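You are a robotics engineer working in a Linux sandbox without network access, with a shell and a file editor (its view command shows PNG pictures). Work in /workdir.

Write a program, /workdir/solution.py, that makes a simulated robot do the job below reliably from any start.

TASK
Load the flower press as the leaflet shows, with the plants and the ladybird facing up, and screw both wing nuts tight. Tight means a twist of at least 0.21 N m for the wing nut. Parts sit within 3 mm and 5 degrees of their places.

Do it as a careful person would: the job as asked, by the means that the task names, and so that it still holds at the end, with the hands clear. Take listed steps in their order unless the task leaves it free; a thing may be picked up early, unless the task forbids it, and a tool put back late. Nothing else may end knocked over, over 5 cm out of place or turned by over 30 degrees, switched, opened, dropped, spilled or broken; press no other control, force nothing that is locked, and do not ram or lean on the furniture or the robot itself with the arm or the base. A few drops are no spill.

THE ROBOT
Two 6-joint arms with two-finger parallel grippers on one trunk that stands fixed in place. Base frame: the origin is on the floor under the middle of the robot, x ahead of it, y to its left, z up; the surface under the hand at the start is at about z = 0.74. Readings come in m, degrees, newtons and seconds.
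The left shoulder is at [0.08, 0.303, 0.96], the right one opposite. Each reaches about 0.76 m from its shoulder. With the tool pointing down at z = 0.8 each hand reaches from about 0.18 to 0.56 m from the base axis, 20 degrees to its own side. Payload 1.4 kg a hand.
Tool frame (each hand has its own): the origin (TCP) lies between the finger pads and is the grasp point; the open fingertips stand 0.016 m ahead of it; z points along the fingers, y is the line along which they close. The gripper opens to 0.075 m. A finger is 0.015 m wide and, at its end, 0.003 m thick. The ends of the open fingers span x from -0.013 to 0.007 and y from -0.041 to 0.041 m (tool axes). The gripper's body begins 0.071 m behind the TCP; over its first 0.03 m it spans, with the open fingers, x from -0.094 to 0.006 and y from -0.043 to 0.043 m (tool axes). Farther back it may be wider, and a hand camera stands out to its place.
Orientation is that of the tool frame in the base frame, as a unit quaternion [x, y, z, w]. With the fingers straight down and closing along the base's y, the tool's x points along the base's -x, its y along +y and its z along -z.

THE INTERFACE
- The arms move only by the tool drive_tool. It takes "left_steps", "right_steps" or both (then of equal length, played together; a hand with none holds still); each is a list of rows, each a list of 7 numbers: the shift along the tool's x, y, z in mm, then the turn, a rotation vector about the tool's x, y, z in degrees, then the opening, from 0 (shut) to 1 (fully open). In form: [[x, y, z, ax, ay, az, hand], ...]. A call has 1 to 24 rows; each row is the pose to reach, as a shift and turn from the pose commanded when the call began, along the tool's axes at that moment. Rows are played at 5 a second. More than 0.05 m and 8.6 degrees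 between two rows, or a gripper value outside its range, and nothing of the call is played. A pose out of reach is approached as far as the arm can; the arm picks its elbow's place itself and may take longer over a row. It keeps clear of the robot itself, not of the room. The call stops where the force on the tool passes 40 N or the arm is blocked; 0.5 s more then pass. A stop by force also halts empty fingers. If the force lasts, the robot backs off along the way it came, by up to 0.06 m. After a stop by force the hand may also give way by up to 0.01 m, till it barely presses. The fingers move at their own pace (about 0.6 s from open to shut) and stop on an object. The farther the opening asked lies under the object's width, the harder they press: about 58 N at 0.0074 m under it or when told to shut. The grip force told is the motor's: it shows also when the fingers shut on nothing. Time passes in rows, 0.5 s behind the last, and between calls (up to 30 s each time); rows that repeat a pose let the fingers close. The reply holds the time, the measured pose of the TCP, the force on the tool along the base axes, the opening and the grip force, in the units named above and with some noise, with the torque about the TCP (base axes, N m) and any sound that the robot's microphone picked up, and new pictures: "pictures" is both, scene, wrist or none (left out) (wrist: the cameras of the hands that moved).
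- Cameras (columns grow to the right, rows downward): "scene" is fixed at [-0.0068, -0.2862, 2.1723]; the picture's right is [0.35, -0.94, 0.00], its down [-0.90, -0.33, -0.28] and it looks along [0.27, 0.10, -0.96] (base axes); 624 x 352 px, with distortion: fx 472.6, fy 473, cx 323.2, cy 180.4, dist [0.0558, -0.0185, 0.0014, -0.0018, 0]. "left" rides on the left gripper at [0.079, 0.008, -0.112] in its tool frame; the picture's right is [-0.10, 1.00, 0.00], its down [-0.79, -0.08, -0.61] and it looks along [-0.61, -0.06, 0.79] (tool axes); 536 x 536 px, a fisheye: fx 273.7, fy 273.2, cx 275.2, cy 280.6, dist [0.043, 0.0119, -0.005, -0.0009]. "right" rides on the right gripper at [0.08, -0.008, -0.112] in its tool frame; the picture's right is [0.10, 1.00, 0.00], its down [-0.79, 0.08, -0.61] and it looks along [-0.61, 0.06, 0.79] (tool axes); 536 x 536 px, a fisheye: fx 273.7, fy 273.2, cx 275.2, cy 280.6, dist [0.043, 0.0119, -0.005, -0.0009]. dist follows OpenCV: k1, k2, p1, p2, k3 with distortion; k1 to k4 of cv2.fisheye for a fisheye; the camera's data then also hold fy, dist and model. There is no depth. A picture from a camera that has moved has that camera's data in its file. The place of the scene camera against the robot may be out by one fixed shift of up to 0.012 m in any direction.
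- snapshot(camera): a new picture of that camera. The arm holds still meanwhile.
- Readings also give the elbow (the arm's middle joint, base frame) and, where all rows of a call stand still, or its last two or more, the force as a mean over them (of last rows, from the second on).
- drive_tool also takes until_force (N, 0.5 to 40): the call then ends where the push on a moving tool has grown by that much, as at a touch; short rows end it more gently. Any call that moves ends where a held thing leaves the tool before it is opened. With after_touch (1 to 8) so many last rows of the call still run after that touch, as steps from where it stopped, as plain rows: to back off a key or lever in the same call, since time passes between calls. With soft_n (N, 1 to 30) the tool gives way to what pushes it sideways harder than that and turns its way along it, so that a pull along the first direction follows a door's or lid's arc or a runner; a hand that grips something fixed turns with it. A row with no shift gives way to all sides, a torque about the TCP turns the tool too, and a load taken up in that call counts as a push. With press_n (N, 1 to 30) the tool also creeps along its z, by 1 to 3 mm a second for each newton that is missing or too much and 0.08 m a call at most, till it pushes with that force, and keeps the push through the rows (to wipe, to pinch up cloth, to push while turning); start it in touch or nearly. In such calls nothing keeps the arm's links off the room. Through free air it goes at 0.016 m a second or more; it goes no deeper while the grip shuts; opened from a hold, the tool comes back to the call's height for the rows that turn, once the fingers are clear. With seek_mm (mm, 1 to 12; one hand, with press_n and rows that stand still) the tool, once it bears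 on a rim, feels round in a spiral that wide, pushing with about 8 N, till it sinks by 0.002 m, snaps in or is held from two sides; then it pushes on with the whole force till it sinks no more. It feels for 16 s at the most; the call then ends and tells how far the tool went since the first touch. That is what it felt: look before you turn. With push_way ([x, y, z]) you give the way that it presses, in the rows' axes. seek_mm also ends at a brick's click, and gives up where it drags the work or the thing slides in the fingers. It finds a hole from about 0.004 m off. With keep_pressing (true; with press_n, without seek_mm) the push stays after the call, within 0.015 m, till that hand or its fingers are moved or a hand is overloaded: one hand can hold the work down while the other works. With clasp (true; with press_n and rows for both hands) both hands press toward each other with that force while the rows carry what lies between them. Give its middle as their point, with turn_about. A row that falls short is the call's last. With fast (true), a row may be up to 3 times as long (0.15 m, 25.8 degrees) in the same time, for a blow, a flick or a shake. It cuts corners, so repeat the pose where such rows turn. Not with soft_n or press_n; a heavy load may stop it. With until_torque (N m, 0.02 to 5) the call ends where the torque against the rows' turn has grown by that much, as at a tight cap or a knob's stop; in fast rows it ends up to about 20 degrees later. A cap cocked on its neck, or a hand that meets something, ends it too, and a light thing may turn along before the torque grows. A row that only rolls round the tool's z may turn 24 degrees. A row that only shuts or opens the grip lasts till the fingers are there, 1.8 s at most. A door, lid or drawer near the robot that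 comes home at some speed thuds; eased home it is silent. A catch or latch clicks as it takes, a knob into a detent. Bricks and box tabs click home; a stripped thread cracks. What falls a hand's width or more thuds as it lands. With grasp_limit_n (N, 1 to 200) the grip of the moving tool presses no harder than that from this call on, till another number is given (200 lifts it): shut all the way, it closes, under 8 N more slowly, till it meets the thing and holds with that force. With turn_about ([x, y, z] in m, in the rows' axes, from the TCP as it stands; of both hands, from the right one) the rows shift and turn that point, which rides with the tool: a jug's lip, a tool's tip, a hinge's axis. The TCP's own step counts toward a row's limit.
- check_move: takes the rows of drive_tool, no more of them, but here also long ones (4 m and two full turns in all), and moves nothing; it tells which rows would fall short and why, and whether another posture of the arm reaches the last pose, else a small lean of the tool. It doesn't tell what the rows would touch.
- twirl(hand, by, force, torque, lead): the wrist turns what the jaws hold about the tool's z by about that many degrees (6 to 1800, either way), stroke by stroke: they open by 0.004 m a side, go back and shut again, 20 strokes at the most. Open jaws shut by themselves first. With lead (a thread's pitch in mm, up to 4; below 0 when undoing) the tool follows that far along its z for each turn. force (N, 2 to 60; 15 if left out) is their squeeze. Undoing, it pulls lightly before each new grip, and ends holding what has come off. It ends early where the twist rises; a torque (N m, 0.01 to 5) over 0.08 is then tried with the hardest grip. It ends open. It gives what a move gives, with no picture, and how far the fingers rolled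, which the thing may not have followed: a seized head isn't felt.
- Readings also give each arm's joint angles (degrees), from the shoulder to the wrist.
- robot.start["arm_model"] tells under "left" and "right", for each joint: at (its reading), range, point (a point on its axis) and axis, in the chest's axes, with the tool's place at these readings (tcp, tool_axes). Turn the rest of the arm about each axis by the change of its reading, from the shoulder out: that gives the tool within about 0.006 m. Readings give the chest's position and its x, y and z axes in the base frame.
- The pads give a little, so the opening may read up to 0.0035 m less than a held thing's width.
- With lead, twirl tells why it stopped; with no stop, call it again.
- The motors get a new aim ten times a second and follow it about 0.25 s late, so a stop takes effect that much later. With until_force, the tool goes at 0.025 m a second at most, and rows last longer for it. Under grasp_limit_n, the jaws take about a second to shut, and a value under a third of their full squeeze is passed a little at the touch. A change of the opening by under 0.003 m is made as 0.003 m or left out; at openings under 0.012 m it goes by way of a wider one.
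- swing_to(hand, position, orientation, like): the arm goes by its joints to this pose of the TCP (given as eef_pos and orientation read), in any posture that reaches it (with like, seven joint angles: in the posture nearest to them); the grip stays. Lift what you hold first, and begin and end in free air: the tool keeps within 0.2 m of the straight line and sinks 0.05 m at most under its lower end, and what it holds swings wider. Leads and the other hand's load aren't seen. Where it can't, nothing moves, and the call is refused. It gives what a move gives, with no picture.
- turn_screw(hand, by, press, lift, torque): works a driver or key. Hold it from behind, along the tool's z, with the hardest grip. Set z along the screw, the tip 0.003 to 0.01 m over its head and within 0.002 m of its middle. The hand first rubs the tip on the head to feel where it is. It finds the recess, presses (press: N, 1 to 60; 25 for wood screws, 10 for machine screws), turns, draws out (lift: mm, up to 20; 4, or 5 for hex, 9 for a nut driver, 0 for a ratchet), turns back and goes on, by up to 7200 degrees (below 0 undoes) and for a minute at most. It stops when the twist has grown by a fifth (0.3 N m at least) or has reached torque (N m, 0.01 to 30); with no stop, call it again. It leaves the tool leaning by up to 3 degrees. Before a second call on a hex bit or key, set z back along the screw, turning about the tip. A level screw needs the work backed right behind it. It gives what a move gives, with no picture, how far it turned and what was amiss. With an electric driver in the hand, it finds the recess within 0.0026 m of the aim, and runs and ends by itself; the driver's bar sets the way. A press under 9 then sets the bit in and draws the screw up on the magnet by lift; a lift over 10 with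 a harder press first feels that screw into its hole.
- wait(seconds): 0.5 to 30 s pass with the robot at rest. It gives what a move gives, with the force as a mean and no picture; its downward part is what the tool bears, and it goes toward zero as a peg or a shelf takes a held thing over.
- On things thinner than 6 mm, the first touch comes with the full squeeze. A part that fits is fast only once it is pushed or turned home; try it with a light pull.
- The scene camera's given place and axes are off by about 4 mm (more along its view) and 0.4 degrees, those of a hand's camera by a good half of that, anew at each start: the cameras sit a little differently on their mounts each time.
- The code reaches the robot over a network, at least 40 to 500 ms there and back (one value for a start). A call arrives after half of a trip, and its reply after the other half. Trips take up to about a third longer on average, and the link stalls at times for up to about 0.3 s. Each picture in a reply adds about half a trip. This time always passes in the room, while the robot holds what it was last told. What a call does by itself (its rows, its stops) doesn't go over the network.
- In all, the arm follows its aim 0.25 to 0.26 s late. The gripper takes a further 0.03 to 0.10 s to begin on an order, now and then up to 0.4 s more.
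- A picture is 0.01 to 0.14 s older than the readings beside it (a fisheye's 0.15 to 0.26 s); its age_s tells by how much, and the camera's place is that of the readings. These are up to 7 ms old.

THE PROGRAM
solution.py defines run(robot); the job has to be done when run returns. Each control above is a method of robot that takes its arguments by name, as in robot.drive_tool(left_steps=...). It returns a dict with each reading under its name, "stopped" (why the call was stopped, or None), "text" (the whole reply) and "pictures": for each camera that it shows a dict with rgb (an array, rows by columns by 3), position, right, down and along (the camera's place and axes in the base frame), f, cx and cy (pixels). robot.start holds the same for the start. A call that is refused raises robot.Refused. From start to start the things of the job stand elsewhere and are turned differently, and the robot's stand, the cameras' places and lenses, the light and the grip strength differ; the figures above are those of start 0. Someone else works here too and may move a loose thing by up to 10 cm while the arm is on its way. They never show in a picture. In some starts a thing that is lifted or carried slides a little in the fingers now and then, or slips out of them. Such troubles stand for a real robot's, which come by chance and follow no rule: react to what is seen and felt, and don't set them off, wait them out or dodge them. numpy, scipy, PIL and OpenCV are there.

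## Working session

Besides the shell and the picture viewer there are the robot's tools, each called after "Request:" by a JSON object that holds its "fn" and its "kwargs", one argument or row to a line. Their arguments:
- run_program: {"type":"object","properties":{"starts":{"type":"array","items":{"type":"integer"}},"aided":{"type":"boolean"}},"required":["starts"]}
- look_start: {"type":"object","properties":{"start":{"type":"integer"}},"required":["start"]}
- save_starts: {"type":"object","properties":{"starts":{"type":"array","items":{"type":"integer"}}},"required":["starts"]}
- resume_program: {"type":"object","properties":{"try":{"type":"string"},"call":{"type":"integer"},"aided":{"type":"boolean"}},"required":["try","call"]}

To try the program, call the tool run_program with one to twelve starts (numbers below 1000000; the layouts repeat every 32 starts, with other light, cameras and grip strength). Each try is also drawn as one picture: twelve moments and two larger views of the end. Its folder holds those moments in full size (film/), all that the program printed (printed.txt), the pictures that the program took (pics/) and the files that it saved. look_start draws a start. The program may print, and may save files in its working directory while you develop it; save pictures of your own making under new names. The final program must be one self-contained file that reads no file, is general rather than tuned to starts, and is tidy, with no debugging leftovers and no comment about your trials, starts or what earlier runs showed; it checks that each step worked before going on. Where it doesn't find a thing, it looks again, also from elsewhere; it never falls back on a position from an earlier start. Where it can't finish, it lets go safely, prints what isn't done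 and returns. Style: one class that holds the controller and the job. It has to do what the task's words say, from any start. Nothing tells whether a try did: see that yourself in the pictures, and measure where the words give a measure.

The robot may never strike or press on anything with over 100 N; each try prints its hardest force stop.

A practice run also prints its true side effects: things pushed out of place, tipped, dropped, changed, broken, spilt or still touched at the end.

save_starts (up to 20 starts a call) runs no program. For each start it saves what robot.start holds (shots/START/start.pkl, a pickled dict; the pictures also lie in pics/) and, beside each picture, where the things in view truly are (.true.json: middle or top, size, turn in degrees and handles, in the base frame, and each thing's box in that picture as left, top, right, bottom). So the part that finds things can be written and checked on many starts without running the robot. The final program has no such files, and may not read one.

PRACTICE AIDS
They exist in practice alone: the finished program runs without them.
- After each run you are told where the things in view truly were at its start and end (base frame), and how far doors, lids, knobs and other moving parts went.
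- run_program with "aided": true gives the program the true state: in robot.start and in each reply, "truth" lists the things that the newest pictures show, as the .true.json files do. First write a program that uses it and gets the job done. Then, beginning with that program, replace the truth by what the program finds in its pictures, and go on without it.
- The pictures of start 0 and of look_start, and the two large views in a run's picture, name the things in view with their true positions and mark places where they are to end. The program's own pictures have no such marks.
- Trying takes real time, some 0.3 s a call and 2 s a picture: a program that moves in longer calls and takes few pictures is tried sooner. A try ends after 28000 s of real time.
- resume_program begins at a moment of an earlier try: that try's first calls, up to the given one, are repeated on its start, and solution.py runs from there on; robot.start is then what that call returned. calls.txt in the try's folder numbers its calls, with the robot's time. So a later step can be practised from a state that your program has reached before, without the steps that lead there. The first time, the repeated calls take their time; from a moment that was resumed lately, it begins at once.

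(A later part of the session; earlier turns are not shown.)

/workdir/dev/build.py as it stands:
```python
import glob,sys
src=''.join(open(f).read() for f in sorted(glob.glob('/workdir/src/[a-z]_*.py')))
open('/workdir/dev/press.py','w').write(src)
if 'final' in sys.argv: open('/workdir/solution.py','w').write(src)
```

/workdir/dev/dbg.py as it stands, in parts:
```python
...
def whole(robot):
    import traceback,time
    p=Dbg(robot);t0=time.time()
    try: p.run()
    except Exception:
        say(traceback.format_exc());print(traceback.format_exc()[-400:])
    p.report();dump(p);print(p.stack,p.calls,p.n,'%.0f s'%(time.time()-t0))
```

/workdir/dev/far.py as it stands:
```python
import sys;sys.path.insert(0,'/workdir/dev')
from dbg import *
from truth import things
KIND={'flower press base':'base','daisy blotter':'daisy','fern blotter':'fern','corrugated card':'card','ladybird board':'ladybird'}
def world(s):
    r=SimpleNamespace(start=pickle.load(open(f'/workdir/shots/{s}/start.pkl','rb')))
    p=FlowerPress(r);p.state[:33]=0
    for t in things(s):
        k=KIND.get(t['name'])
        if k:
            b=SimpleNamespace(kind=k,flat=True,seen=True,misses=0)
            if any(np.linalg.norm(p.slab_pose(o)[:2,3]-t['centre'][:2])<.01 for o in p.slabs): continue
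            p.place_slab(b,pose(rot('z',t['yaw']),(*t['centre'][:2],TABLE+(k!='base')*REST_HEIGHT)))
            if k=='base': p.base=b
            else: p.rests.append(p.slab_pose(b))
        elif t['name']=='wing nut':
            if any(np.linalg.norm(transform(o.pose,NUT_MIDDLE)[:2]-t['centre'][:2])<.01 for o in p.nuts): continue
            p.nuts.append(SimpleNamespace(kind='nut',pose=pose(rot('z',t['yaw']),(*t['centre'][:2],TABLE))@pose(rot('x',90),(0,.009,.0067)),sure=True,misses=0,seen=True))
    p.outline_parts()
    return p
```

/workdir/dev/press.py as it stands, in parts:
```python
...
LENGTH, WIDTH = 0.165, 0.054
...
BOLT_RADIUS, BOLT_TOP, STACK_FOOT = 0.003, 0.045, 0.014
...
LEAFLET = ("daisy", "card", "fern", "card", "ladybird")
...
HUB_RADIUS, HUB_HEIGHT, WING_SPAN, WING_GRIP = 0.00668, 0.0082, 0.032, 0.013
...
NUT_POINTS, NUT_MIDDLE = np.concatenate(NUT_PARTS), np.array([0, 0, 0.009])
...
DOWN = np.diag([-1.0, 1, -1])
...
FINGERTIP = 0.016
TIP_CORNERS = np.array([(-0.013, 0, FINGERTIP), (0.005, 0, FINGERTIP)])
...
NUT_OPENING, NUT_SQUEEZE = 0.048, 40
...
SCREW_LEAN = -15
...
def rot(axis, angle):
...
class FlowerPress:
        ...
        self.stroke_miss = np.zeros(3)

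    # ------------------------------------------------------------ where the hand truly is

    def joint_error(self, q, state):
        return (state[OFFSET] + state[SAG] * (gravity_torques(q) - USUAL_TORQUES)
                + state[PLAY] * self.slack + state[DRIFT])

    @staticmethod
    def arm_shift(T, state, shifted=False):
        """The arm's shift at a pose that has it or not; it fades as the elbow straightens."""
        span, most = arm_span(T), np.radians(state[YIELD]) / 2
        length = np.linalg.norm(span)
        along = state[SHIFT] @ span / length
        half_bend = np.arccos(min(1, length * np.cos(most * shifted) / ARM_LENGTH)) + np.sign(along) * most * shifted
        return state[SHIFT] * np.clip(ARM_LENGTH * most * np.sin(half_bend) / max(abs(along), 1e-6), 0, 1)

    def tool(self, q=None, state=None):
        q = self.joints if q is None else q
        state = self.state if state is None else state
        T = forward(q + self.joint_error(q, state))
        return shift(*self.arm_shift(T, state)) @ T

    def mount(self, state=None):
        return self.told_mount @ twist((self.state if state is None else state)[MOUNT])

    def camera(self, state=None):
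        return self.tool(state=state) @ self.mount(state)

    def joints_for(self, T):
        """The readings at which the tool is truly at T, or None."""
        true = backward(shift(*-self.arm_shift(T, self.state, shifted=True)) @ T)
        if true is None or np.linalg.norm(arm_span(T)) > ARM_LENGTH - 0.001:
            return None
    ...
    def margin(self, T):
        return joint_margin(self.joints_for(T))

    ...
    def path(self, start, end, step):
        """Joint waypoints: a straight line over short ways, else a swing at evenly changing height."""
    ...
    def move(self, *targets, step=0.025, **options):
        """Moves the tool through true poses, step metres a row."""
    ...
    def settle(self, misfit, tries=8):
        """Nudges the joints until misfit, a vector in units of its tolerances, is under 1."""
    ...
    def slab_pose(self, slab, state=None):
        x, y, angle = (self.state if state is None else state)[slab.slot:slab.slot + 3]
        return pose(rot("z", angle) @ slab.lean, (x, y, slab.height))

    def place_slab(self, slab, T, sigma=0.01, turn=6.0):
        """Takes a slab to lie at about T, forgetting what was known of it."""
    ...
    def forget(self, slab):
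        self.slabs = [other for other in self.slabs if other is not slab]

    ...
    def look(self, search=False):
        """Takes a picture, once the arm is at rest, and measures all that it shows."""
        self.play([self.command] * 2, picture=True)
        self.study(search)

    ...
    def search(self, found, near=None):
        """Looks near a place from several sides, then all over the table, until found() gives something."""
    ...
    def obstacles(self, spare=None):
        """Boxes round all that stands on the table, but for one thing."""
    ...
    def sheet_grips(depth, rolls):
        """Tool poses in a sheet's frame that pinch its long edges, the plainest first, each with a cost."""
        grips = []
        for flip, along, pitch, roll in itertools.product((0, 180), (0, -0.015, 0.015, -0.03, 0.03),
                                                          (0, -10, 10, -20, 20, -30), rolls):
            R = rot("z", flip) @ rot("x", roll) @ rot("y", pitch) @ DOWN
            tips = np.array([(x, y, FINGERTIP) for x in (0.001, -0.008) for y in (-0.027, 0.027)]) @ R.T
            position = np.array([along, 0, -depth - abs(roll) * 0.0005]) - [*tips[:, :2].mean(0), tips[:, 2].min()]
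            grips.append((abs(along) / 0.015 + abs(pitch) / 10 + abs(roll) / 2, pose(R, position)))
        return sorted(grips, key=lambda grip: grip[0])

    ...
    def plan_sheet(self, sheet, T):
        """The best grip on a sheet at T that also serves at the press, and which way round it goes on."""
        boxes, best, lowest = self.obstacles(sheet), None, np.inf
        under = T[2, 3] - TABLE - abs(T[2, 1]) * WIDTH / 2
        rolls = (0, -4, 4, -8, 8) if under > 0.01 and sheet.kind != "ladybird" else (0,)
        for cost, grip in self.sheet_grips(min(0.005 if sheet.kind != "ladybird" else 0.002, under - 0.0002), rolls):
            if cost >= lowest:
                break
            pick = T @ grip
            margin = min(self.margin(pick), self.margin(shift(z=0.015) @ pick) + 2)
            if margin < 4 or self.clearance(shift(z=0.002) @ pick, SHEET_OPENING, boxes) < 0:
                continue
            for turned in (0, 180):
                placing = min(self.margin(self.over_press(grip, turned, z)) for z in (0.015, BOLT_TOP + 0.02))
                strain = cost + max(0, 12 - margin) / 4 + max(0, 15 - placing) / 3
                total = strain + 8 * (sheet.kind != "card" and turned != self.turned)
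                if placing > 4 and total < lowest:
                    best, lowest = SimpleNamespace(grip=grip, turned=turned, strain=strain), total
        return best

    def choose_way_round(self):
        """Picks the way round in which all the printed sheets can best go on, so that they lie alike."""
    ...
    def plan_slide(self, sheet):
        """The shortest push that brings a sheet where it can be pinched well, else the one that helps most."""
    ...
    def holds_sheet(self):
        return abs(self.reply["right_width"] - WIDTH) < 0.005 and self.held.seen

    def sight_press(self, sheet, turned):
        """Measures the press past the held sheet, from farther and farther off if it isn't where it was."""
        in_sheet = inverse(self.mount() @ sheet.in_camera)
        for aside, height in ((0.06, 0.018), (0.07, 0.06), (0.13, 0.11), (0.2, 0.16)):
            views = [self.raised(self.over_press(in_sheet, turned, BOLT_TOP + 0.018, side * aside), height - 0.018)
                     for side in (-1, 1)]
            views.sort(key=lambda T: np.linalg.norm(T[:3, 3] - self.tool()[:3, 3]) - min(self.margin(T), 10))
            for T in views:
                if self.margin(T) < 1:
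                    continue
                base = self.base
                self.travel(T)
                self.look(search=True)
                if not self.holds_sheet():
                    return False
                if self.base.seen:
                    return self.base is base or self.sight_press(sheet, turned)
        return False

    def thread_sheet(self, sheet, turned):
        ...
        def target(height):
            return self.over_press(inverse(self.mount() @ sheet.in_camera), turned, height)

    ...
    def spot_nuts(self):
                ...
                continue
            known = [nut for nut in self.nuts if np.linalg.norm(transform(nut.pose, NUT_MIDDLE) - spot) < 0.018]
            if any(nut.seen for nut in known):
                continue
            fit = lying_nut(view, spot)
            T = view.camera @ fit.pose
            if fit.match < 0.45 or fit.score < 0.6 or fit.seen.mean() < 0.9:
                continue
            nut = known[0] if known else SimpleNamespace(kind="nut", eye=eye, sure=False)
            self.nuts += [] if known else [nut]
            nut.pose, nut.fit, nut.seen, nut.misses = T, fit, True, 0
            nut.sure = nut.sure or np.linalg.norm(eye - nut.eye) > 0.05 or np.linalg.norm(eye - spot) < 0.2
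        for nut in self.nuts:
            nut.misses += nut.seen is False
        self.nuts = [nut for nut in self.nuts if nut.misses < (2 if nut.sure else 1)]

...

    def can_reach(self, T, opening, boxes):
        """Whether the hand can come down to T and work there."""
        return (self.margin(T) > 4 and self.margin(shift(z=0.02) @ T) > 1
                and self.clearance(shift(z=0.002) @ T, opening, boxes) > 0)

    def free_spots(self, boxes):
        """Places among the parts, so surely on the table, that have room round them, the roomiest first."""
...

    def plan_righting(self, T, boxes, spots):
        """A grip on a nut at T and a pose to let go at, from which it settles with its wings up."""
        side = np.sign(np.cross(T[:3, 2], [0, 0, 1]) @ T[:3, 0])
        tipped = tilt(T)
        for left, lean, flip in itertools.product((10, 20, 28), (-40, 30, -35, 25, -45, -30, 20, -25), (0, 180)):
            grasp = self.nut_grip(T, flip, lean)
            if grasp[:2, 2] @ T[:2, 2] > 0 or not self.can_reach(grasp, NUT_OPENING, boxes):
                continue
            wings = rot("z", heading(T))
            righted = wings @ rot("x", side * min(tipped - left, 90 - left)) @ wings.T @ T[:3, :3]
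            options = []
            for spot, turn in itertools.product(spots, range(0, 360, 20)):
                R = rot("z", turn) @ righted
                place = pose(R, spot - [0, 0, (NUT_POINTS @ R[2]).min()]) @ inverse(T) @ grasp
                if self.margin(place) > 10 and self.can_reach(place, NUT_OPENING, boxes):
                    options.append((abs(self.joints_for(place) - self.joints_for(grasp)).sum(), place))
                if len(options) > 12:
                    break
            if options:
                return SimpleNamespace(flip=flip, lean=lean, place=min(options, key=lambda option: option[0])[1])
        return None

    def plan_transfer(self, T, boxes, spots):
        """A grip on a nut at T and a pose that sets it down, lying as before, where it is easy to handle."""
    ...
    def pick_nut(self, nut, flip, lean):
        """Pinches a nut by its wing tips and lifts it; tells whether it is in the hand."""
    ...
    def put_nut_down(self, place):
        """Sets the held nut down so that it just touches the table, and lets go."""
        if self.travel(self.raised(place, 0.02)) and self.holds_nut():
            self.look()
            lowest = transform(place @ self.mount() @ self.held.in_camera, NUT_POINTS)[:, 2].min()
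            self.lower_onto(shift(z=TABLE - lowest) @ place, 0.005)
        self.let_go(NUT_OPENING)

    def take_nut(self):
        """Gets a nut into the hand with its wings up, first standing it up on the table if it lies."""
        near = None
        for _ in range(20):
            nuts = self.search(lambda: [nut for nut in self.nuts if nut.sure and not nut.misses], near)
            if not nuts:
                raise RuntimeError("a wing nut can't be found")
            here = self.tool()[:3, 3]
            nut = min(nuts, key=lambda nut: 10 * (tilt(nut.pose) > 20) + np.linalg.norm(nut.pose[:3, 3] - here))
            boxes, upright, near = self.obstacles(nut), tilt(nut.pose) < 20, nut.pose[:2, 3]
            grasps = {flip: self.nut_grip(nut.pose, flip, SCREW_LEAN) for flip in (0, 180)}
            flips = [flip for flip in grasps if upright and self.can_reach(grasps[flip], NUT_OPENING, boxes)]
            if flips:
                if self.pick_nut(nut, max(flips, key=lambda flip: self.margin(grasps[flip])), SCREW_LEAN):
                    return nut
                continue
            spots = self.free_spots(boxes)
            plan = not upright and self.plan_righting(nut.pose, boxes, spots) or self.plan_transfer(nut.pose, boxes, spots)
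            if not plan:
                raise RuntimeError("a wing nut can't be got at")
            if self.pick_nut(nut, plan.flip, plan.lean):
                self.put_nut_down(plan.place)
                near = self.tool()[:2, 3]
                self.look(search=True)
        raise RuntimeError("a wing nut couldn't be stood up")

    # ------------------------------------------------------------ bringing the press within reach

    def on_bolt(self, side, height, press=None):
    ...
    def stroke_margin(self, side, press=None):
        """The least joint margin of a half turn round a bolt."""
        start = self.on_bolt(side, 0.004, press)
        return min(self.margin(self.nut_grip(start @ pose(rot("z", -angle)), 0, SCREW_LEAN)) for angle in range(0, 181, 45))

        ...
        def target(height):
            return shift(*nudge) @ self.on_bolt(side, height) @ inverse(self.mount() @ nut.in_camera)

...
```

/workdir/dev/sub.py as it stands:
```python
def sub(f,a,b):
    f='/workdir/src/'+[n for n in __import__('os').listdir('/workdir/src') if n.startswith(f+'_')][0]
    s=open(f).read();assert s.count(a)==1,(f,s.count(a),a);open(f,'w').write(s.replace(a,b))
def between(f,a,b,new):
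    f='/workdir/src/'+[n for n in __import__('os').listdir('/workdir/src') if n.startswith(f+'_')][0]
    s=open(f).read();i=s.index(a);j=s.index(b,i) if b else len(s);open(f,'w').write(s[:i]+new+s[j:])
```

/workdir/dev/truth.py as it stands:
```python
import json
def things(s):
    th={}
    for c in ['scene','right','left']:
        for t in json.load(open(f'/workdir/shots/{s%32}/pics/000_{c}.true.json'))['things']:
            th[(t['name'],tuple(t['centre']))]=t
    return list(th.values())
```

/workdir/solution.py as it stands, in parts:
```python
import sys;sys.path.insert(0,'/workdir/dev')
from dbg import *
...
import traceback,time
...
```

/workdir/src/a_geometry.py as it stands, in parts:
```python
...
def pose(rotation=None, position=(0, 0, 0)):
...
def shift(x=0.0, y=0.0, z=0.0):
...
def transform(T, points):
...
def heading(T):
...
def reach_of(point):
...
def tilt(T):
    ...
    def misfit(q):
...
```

View /workdir/view/a.png

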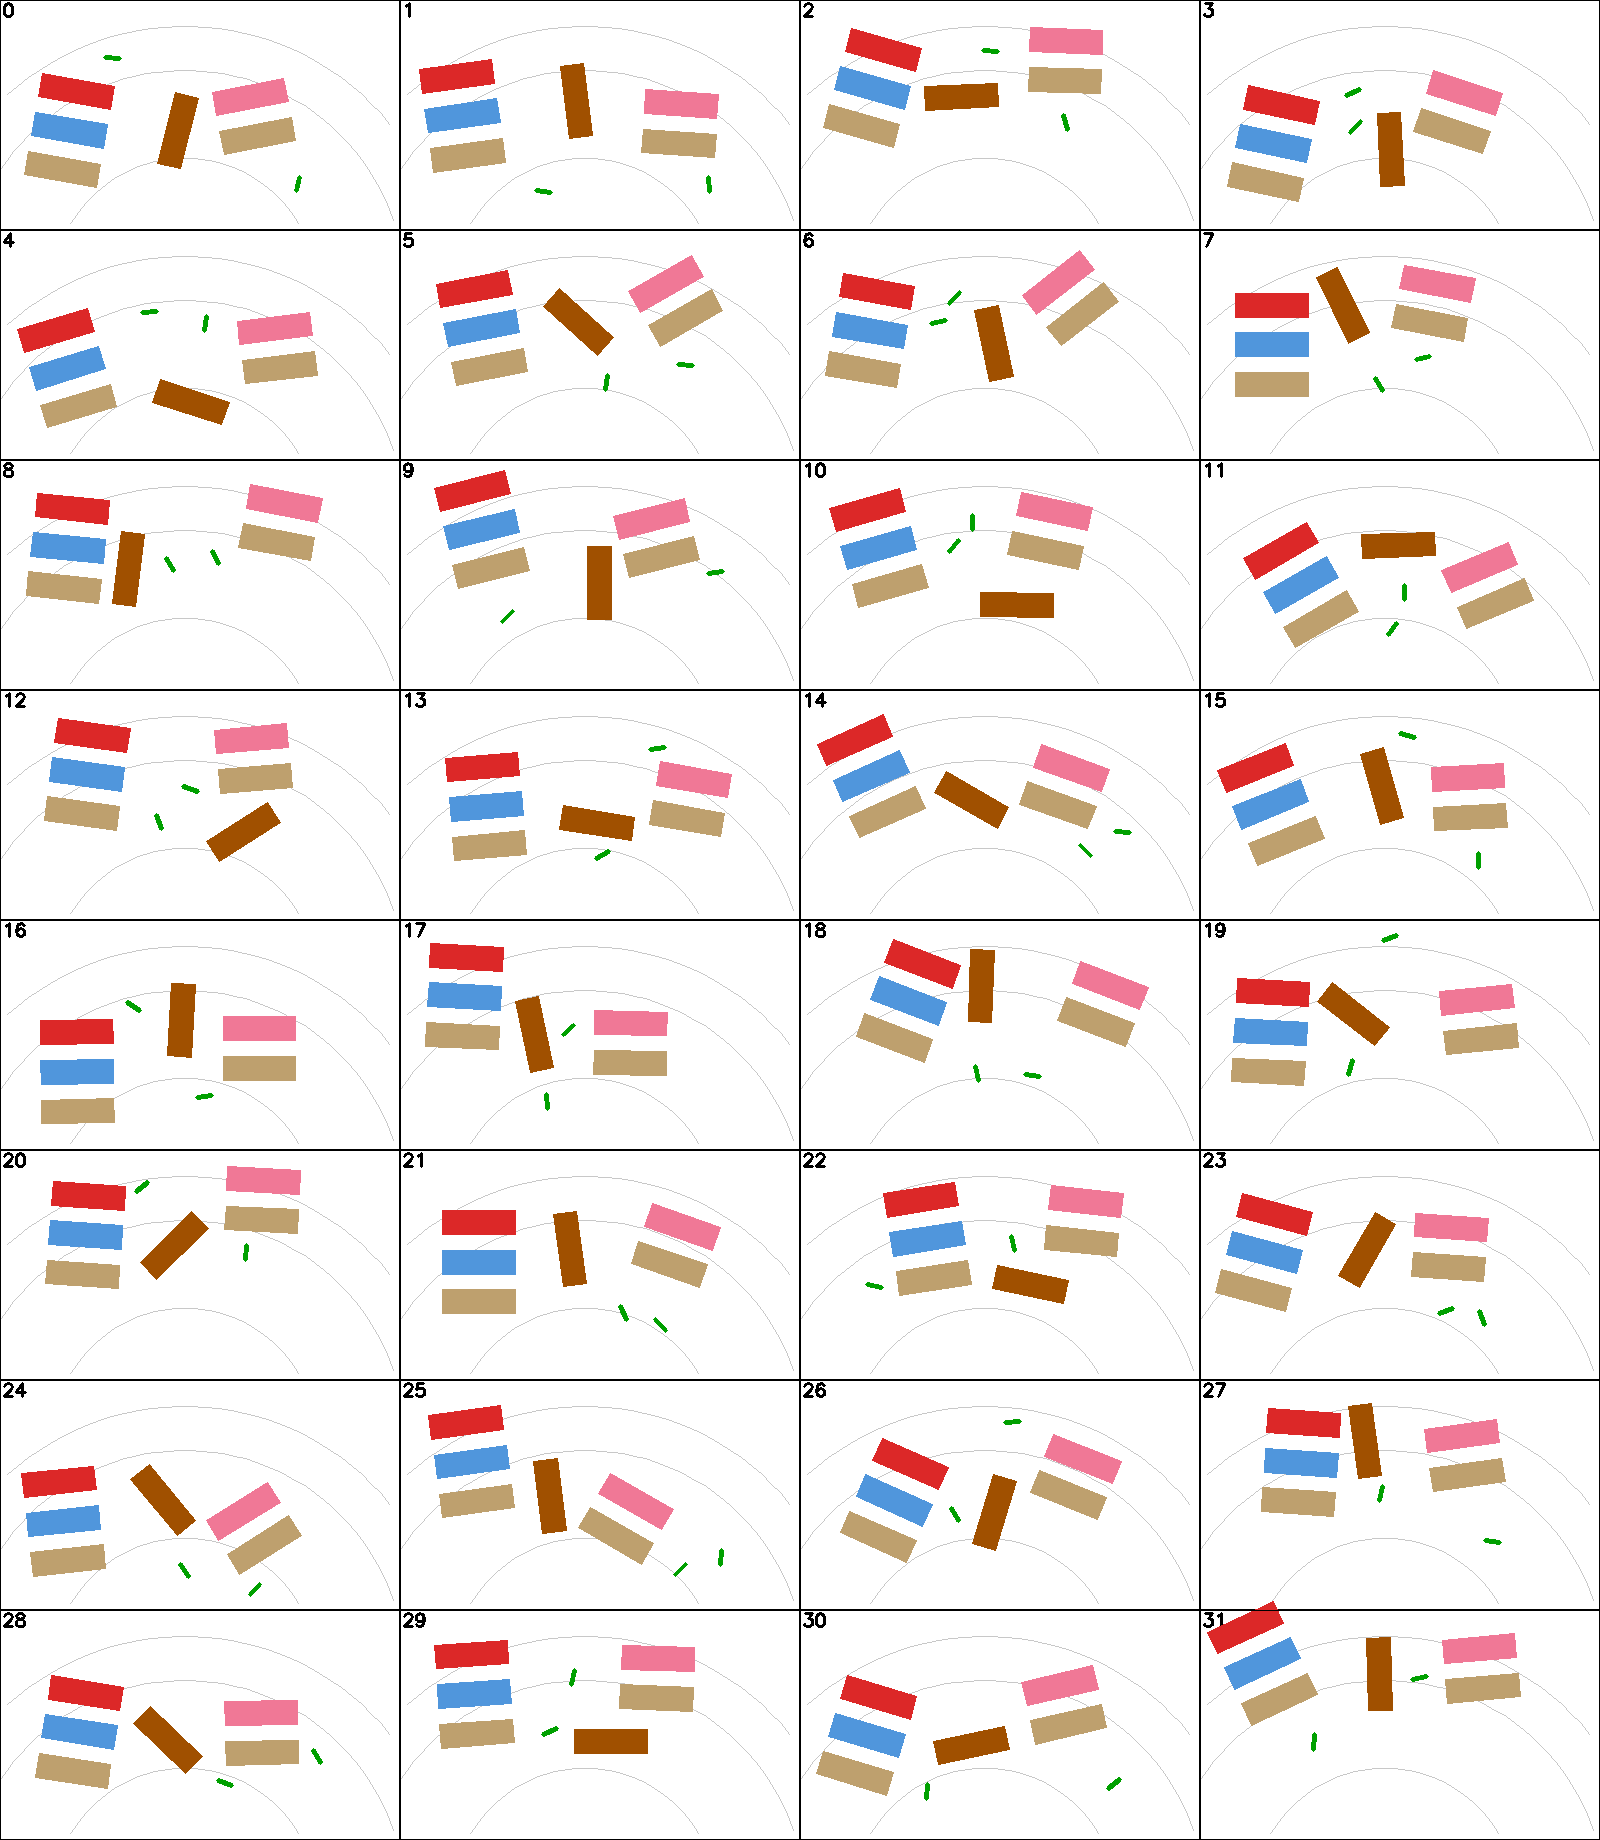

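```bash
cd /workdir && cat > /tmp/ed.py <<'EOF'
import sys;sys.path.insert(0,'/workdir/dev')
from sub import *
between('f','    @staticmethod\n    def nut_grip','    def can_reach','''    @staticmethod
    def nut_grip(T, flip, lean):
        """The tool pose that pinches the wing tips of a nut at T, leaning about the line between them.

        For a lying nut the fingertips' lower corner stands on the table, with the wing amid what lies over it.
        """
        R = rot("z", heading(T) + 90 + flip) @ rot("y", lean) @ DOWN
        point = transform(T, [0, 0, WING_GRIP])
        if tilt(T) < 20:
            return pose(R, point - R @ [-0.0055, 0, FINGERTIP - 0.008])
        floor = transform(T, NUT_POINTS)[:, 2].min()
        height = max(point[2] - floor - abs(T[2, 0]) * WING_SPAN / 2, 0.0015)
        low, high = sorted(TIP_CORNERS @ R.T, key=lambda corner: corner[2])
        end, slope = (high - low) * [1, 1, 0], np.tan(np.radians(max(abs(lean), 1)))
        width = np.linalg.norm(end)
        return pose(R, [*point[:2], floor] - end * (min(height / slope, width) - height * slope) / 2 / width - low)

''')
sub('f','def plan_righting(self, T, boxes, spots):','def plan_righting(self, T, boxes, spots, skip=0):')
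sub('f','''        for left, lean, flip in itertools.product((10, 20, 28), (-40, 30, -35, 25, -45, -30, 20, -25), (0, 180)):''',
'''        leans = np.roll((-30, 30, -25, 25, -35, 35, -20, 20, -40), -2 * skip)
        for left, lean, flip in itertools.product((20, 28), leans, (0, 180)):''')
between('f','    def take_nut(self):',None,'''    def take_nut(self):
        """Gets a nut into the hand with its wings up, first standing it up on the table if it lies."""
        near = None
        for _ in range(24):
            nuts = self.search(lambda: [nut for nut in self.nuts if nut.sure and not nut.misses], near)
            if not nuts:
                raise RuntimeError("a wing nut can't be found")
            here = self.tool()[:3, 3]
            nut = min(nuts, key=lambda nut: (tilt(nut.pose) > 20) + nut.failures // 2 * 2 + np.linalg.norm(nut.pose[:3, 3] - here))
            boxes, upright, near = self.obstacles(nut), tilt(nut.pose) < 20, nut.pose[:2, 3]
            nut.failures += 1
            grasps = {flip: self.nut_grip(nut.pose, flip, SCREW_LEAN) for flip in (0, 180)}
            flips = [flip for flip in grasps if upright and self.can_reach(grasps[flip], NUT_OPENING, boxes)]
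            if flips:
                if self.pick_nut(nut, max(flips, key=lambda flip: self.margin(grasps[flip])), SCREW_LEAN):
                    return nut
                continue
            spots = self.free_spots(boxes)
            plan = (not upright and nut.failures % 4 and self.plan_righting(nut.pose, boxes, spots, nut.failures - 1)
                    or self.plan_transfer(nut.pose, boxes, spots))
            if not plan and min(other.failures for other in nuts) > 4:
                raise RuntimeError("a wing nut can't be got at")
            if plan and self.pick_nut(nut, plan.flip, plan.lean):
                self.put_nut_down(plan.place)
                near = self.tool()[:2, 3]
                self.look(search=True)
        raise RuntimeError("a wing nut couldn't be stood up")
''')
sub('f','SimpleNamespace(kind="nut", eye=eye, sure=False)','SimpleNamespace(kind="nut", eye=eye, sure=False, failures=0)')
sub('e','tips = np.array([(x, y, FINGERTIP) for x in (0.001, -0.008) for y in (-0.027, 0.027)]) @ R.T',
 'tips = np.concatenate([TIP_CORNERS + [0, y, 0] for y in (-WIDTH / 2, WIDTH / 2)]) @ R.T')
sub('e','position = np.array([along, 0, -depth - abs(roll) * 0.0005]) - [*tips[:, :2].mean(0), tips[:, 2].min()]',
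 'position = np.array([along, 0, -depth]) - [*tips[:, :2].mean(0), tips[:, 2].min()]')
sub('e','''        rolls = (0, -4, 4, -8, 8) if under > 0.01 and sheet.kind != "ladybird" else (0,)
        for cost, grip in self.sheet_grips(min(0.005 if sheet.kind != "ladybird" else 0.002, under - 0.0002), rolls):''',
'''        rolls = (0, -3, 3, -6, 6) if under > 0.01 else (0,)
        for cost, grip in self.sheet_grips(min(0.007 if sheet.kind == "ladybird" else 0.009, under - 0.0002), rolls):''')
sub('e','return abs(self.reply["right_width"] - WIDTH) < 0.005 and self.held.seen','return abs(self.reply["right_width"] - WIDTH) < 0.005')
sub('e','''            if not self.holds_sheet():
                return False
            self.settle(misfit(BOLT_TOP + 0.004))''','''            if not self.holds_sheet():
                return False
            if not sheet.seen and attempt % 2 == 0:
                self.move(target(BOLT_TOP + 0.015), step=0.004)
                continue
            self.settle(misfit(BOLT_TOP + 0.004))''')
EOF
python /tmp/ed.py; python dev/build.py; sed -i "s/sure=True,misses=0,seen=True/sure=True,misses=0,seen=True,failures=0/" dev/far.py
cat > dev/far2.py <<'EOF'
import sys;sys.path.insert(0,'/workdir/dev')
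from far import *
from multiprocessing import Pool
def one(s):
    p=world(s);out=[];p.choose_way_round()
    for k in LEAFLET:
        b=min([b for b in p.slabs if b.kind==k],key=lambda b:p.slab_pose(b)[1,3]);T=p.slab_pose(b);pl=p.plan_sheet(b,T);t=''
        for i in range(4):
            if pl is not None and pl.strain<=7: break
            t+=' r%.2f %s'%(reach_of(T[:3,3]),'NONE' if pl is None else '%.0f'%pl.strain)
            push=p.plan_slide(b)
            if push is None: t+=' nopush';break
            d=(push.end-push.start)[:3,3];d*=1-.008/np.linalg.norm(d);T=shift(*d)@T;p.place_slab(b,T);pl=p.plan_sheet(b,T);t+=' >%.0f(o%.0f)'%(1e3*np.linalg.norm(d),1e3*push.opening)
        if t or pl.strain>4 or (pl.turned!=p.turned and k!='card'): out.append(k[:4]+t+(' FAIL' if pl is None else ' s%.0f%s'%(pl.strain,'T'*(pl.turned!=p.turned and k!='card'))))
        p.forget(b);p.stack.append(k)
    for n in p.nuts:
        boxes=p.obstacles(n);sp=p.free_spots(boxes)
        for f in (0,180):
            T=n.pose@shift(z=.009)@pose(rot('y',f))@shift(z=-.009)
            pl=p.plan_righting(T,boxes,sp)
            out.append('n%d'%pl.lean if pl else 'nT' if p.plan_transfer(T,boxes,sp) else 'nFAIL')
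    out.append('m %.0f %.0f'%(p.stroke_margin(-1),p.stroke_margin(1)))
    return '%d %s'%(s,' | '.join(out))
if __name__=='__main__':
    for l in Pool(8).imap(one,[int(a) for a in sys.argv[1:]] or range(32)): print(l)
EOF
nproc; time OMP_NUM_THREADS=1 python dev/far2.py
```

```text
2
0 n-30 | nT | n30 | n-30 | m 22 21
1 lady s4 | n30 | n-30 | n-30 | n30 | m 22 17
2 fern r0.60 NONE >55(o45) s1 | n-30 | n20 | n-30 | nT | m 22 22
3 n25 | n-30 | nT | n-30 | m 22 21
4 nT | n-30 | n-30 | n-30 | m 21 21
5 fern s3T | lady r0.58 NONE >55(o45) s1 | n-30 | n-30 | nT | n-30 | m 17 22
6 fern s2T | n-30 | nT | n-30 | nT | m 21 22
7 fern r0.55 NONE >40(o45) s1 | n-30 | n30 | n-30 | n25 | m -99 22
8 fern r0.60 NONE >85(o45) s0 | lady r0.61 8 >70(o45) s2 | n20 | n-30 | n-30 | n30 | m 22 19
9 dais r0.55 NONE >25(o45) r0.53 NONE nopush FAIL | lady r0.64 NONE >60(o0) r0.58 NONE >55(o45) s1 | n-30 | n25 | nT | n-30 | m 22 21
10 fern r0.57 NONE >40(o45) s0 | lady r0.61 NONE >70(o45) s1 | nT | n-30 | n-30 | n-30 | m 22 21
11 n30 | n-30 | n-30 | n-30 | m 22 22
12 fern r0.57 NONE >25(o45) s1 | lady s7 | n-30 | n-30 | nT | n-30 | m 21 22
13 n-30 | nT | n-30 | nT | m 22 22
14 lady r0.62 NONE >100(o45) s0 | n-30 | nT | n-30 | n20 | m 22 22
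15 lady s7T | n30 | n-30 | nT | n-30 | m 14 22
16 n-30 | nT | n20 | n-30 | m 17 22
17 lady r0.63 NONE >60(o0) s4 | n30 | n-30 | nT | n-30 | m 21 22
18 fern r0.59 NONE >70(o45) s1 | n-30 | n-30 | n-30 | n30 | m -99 22
19 fern s5 | n-30 | n30 | nT | n-35 | m 16 22
20 fern r0.62 NONE >85(o45) s0 | lady r0.60 8 >70(o45) s2 | n-35 | nT | n-30 | nT | m 22 20
21 n30 | n-30 | n30 | n-30 | m 16 22
22 fern r0.59 NONE >55(o45) s0 | lady r0.57 NONE >40(o45) s0 | n20 | n-30 | n25 | n-30 | m 22 22
23 n-30 | n30 | n30 | n-30 | m 20 22
24 n-30 | n30 | n-30 | n-30 | m 22 21
25 lady r0.62 NONE >85(o45) s1 | n-30 | n-30 | n25 | n-30 | m 21 22
26 nT | n-30 | n-30 | nT | m 21 22
27 fern s3T | lady r0.59 8 >55(o45) s2 | n25 | n-30 | n-30 | nT | m 22 -99
28 n20 | n-30 | n-30 | nT | m 22 21
29 fern r0.57 NONE >40(o45) s0 | lady r0.62 NONE >70(o45) s1 | n20 | n-30 | n-25 | n-30 | m 22 22
30 n-30 | n-30 | n-30 | n30 | m 22 21
31 dais r0.61 NONE >30(o45) r0.58 NONE nopush FAIL | fern r0.61 NONE >85(o45) s2T | lady r0.70 NONE nopush FAIL | n30 | n-30 | n-30 | nT | m -99 22
real	0m24.289s
user	0m45.310s
sys	0m0.117s
```

```bash
cd /workdir && cat > solution.py <<'EOF'
import sys;sys.path.insert(0,'/workdir/dev')
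from dbg import *
def run(robot): whole(robot)
EOF
```

```text
(no output)
```

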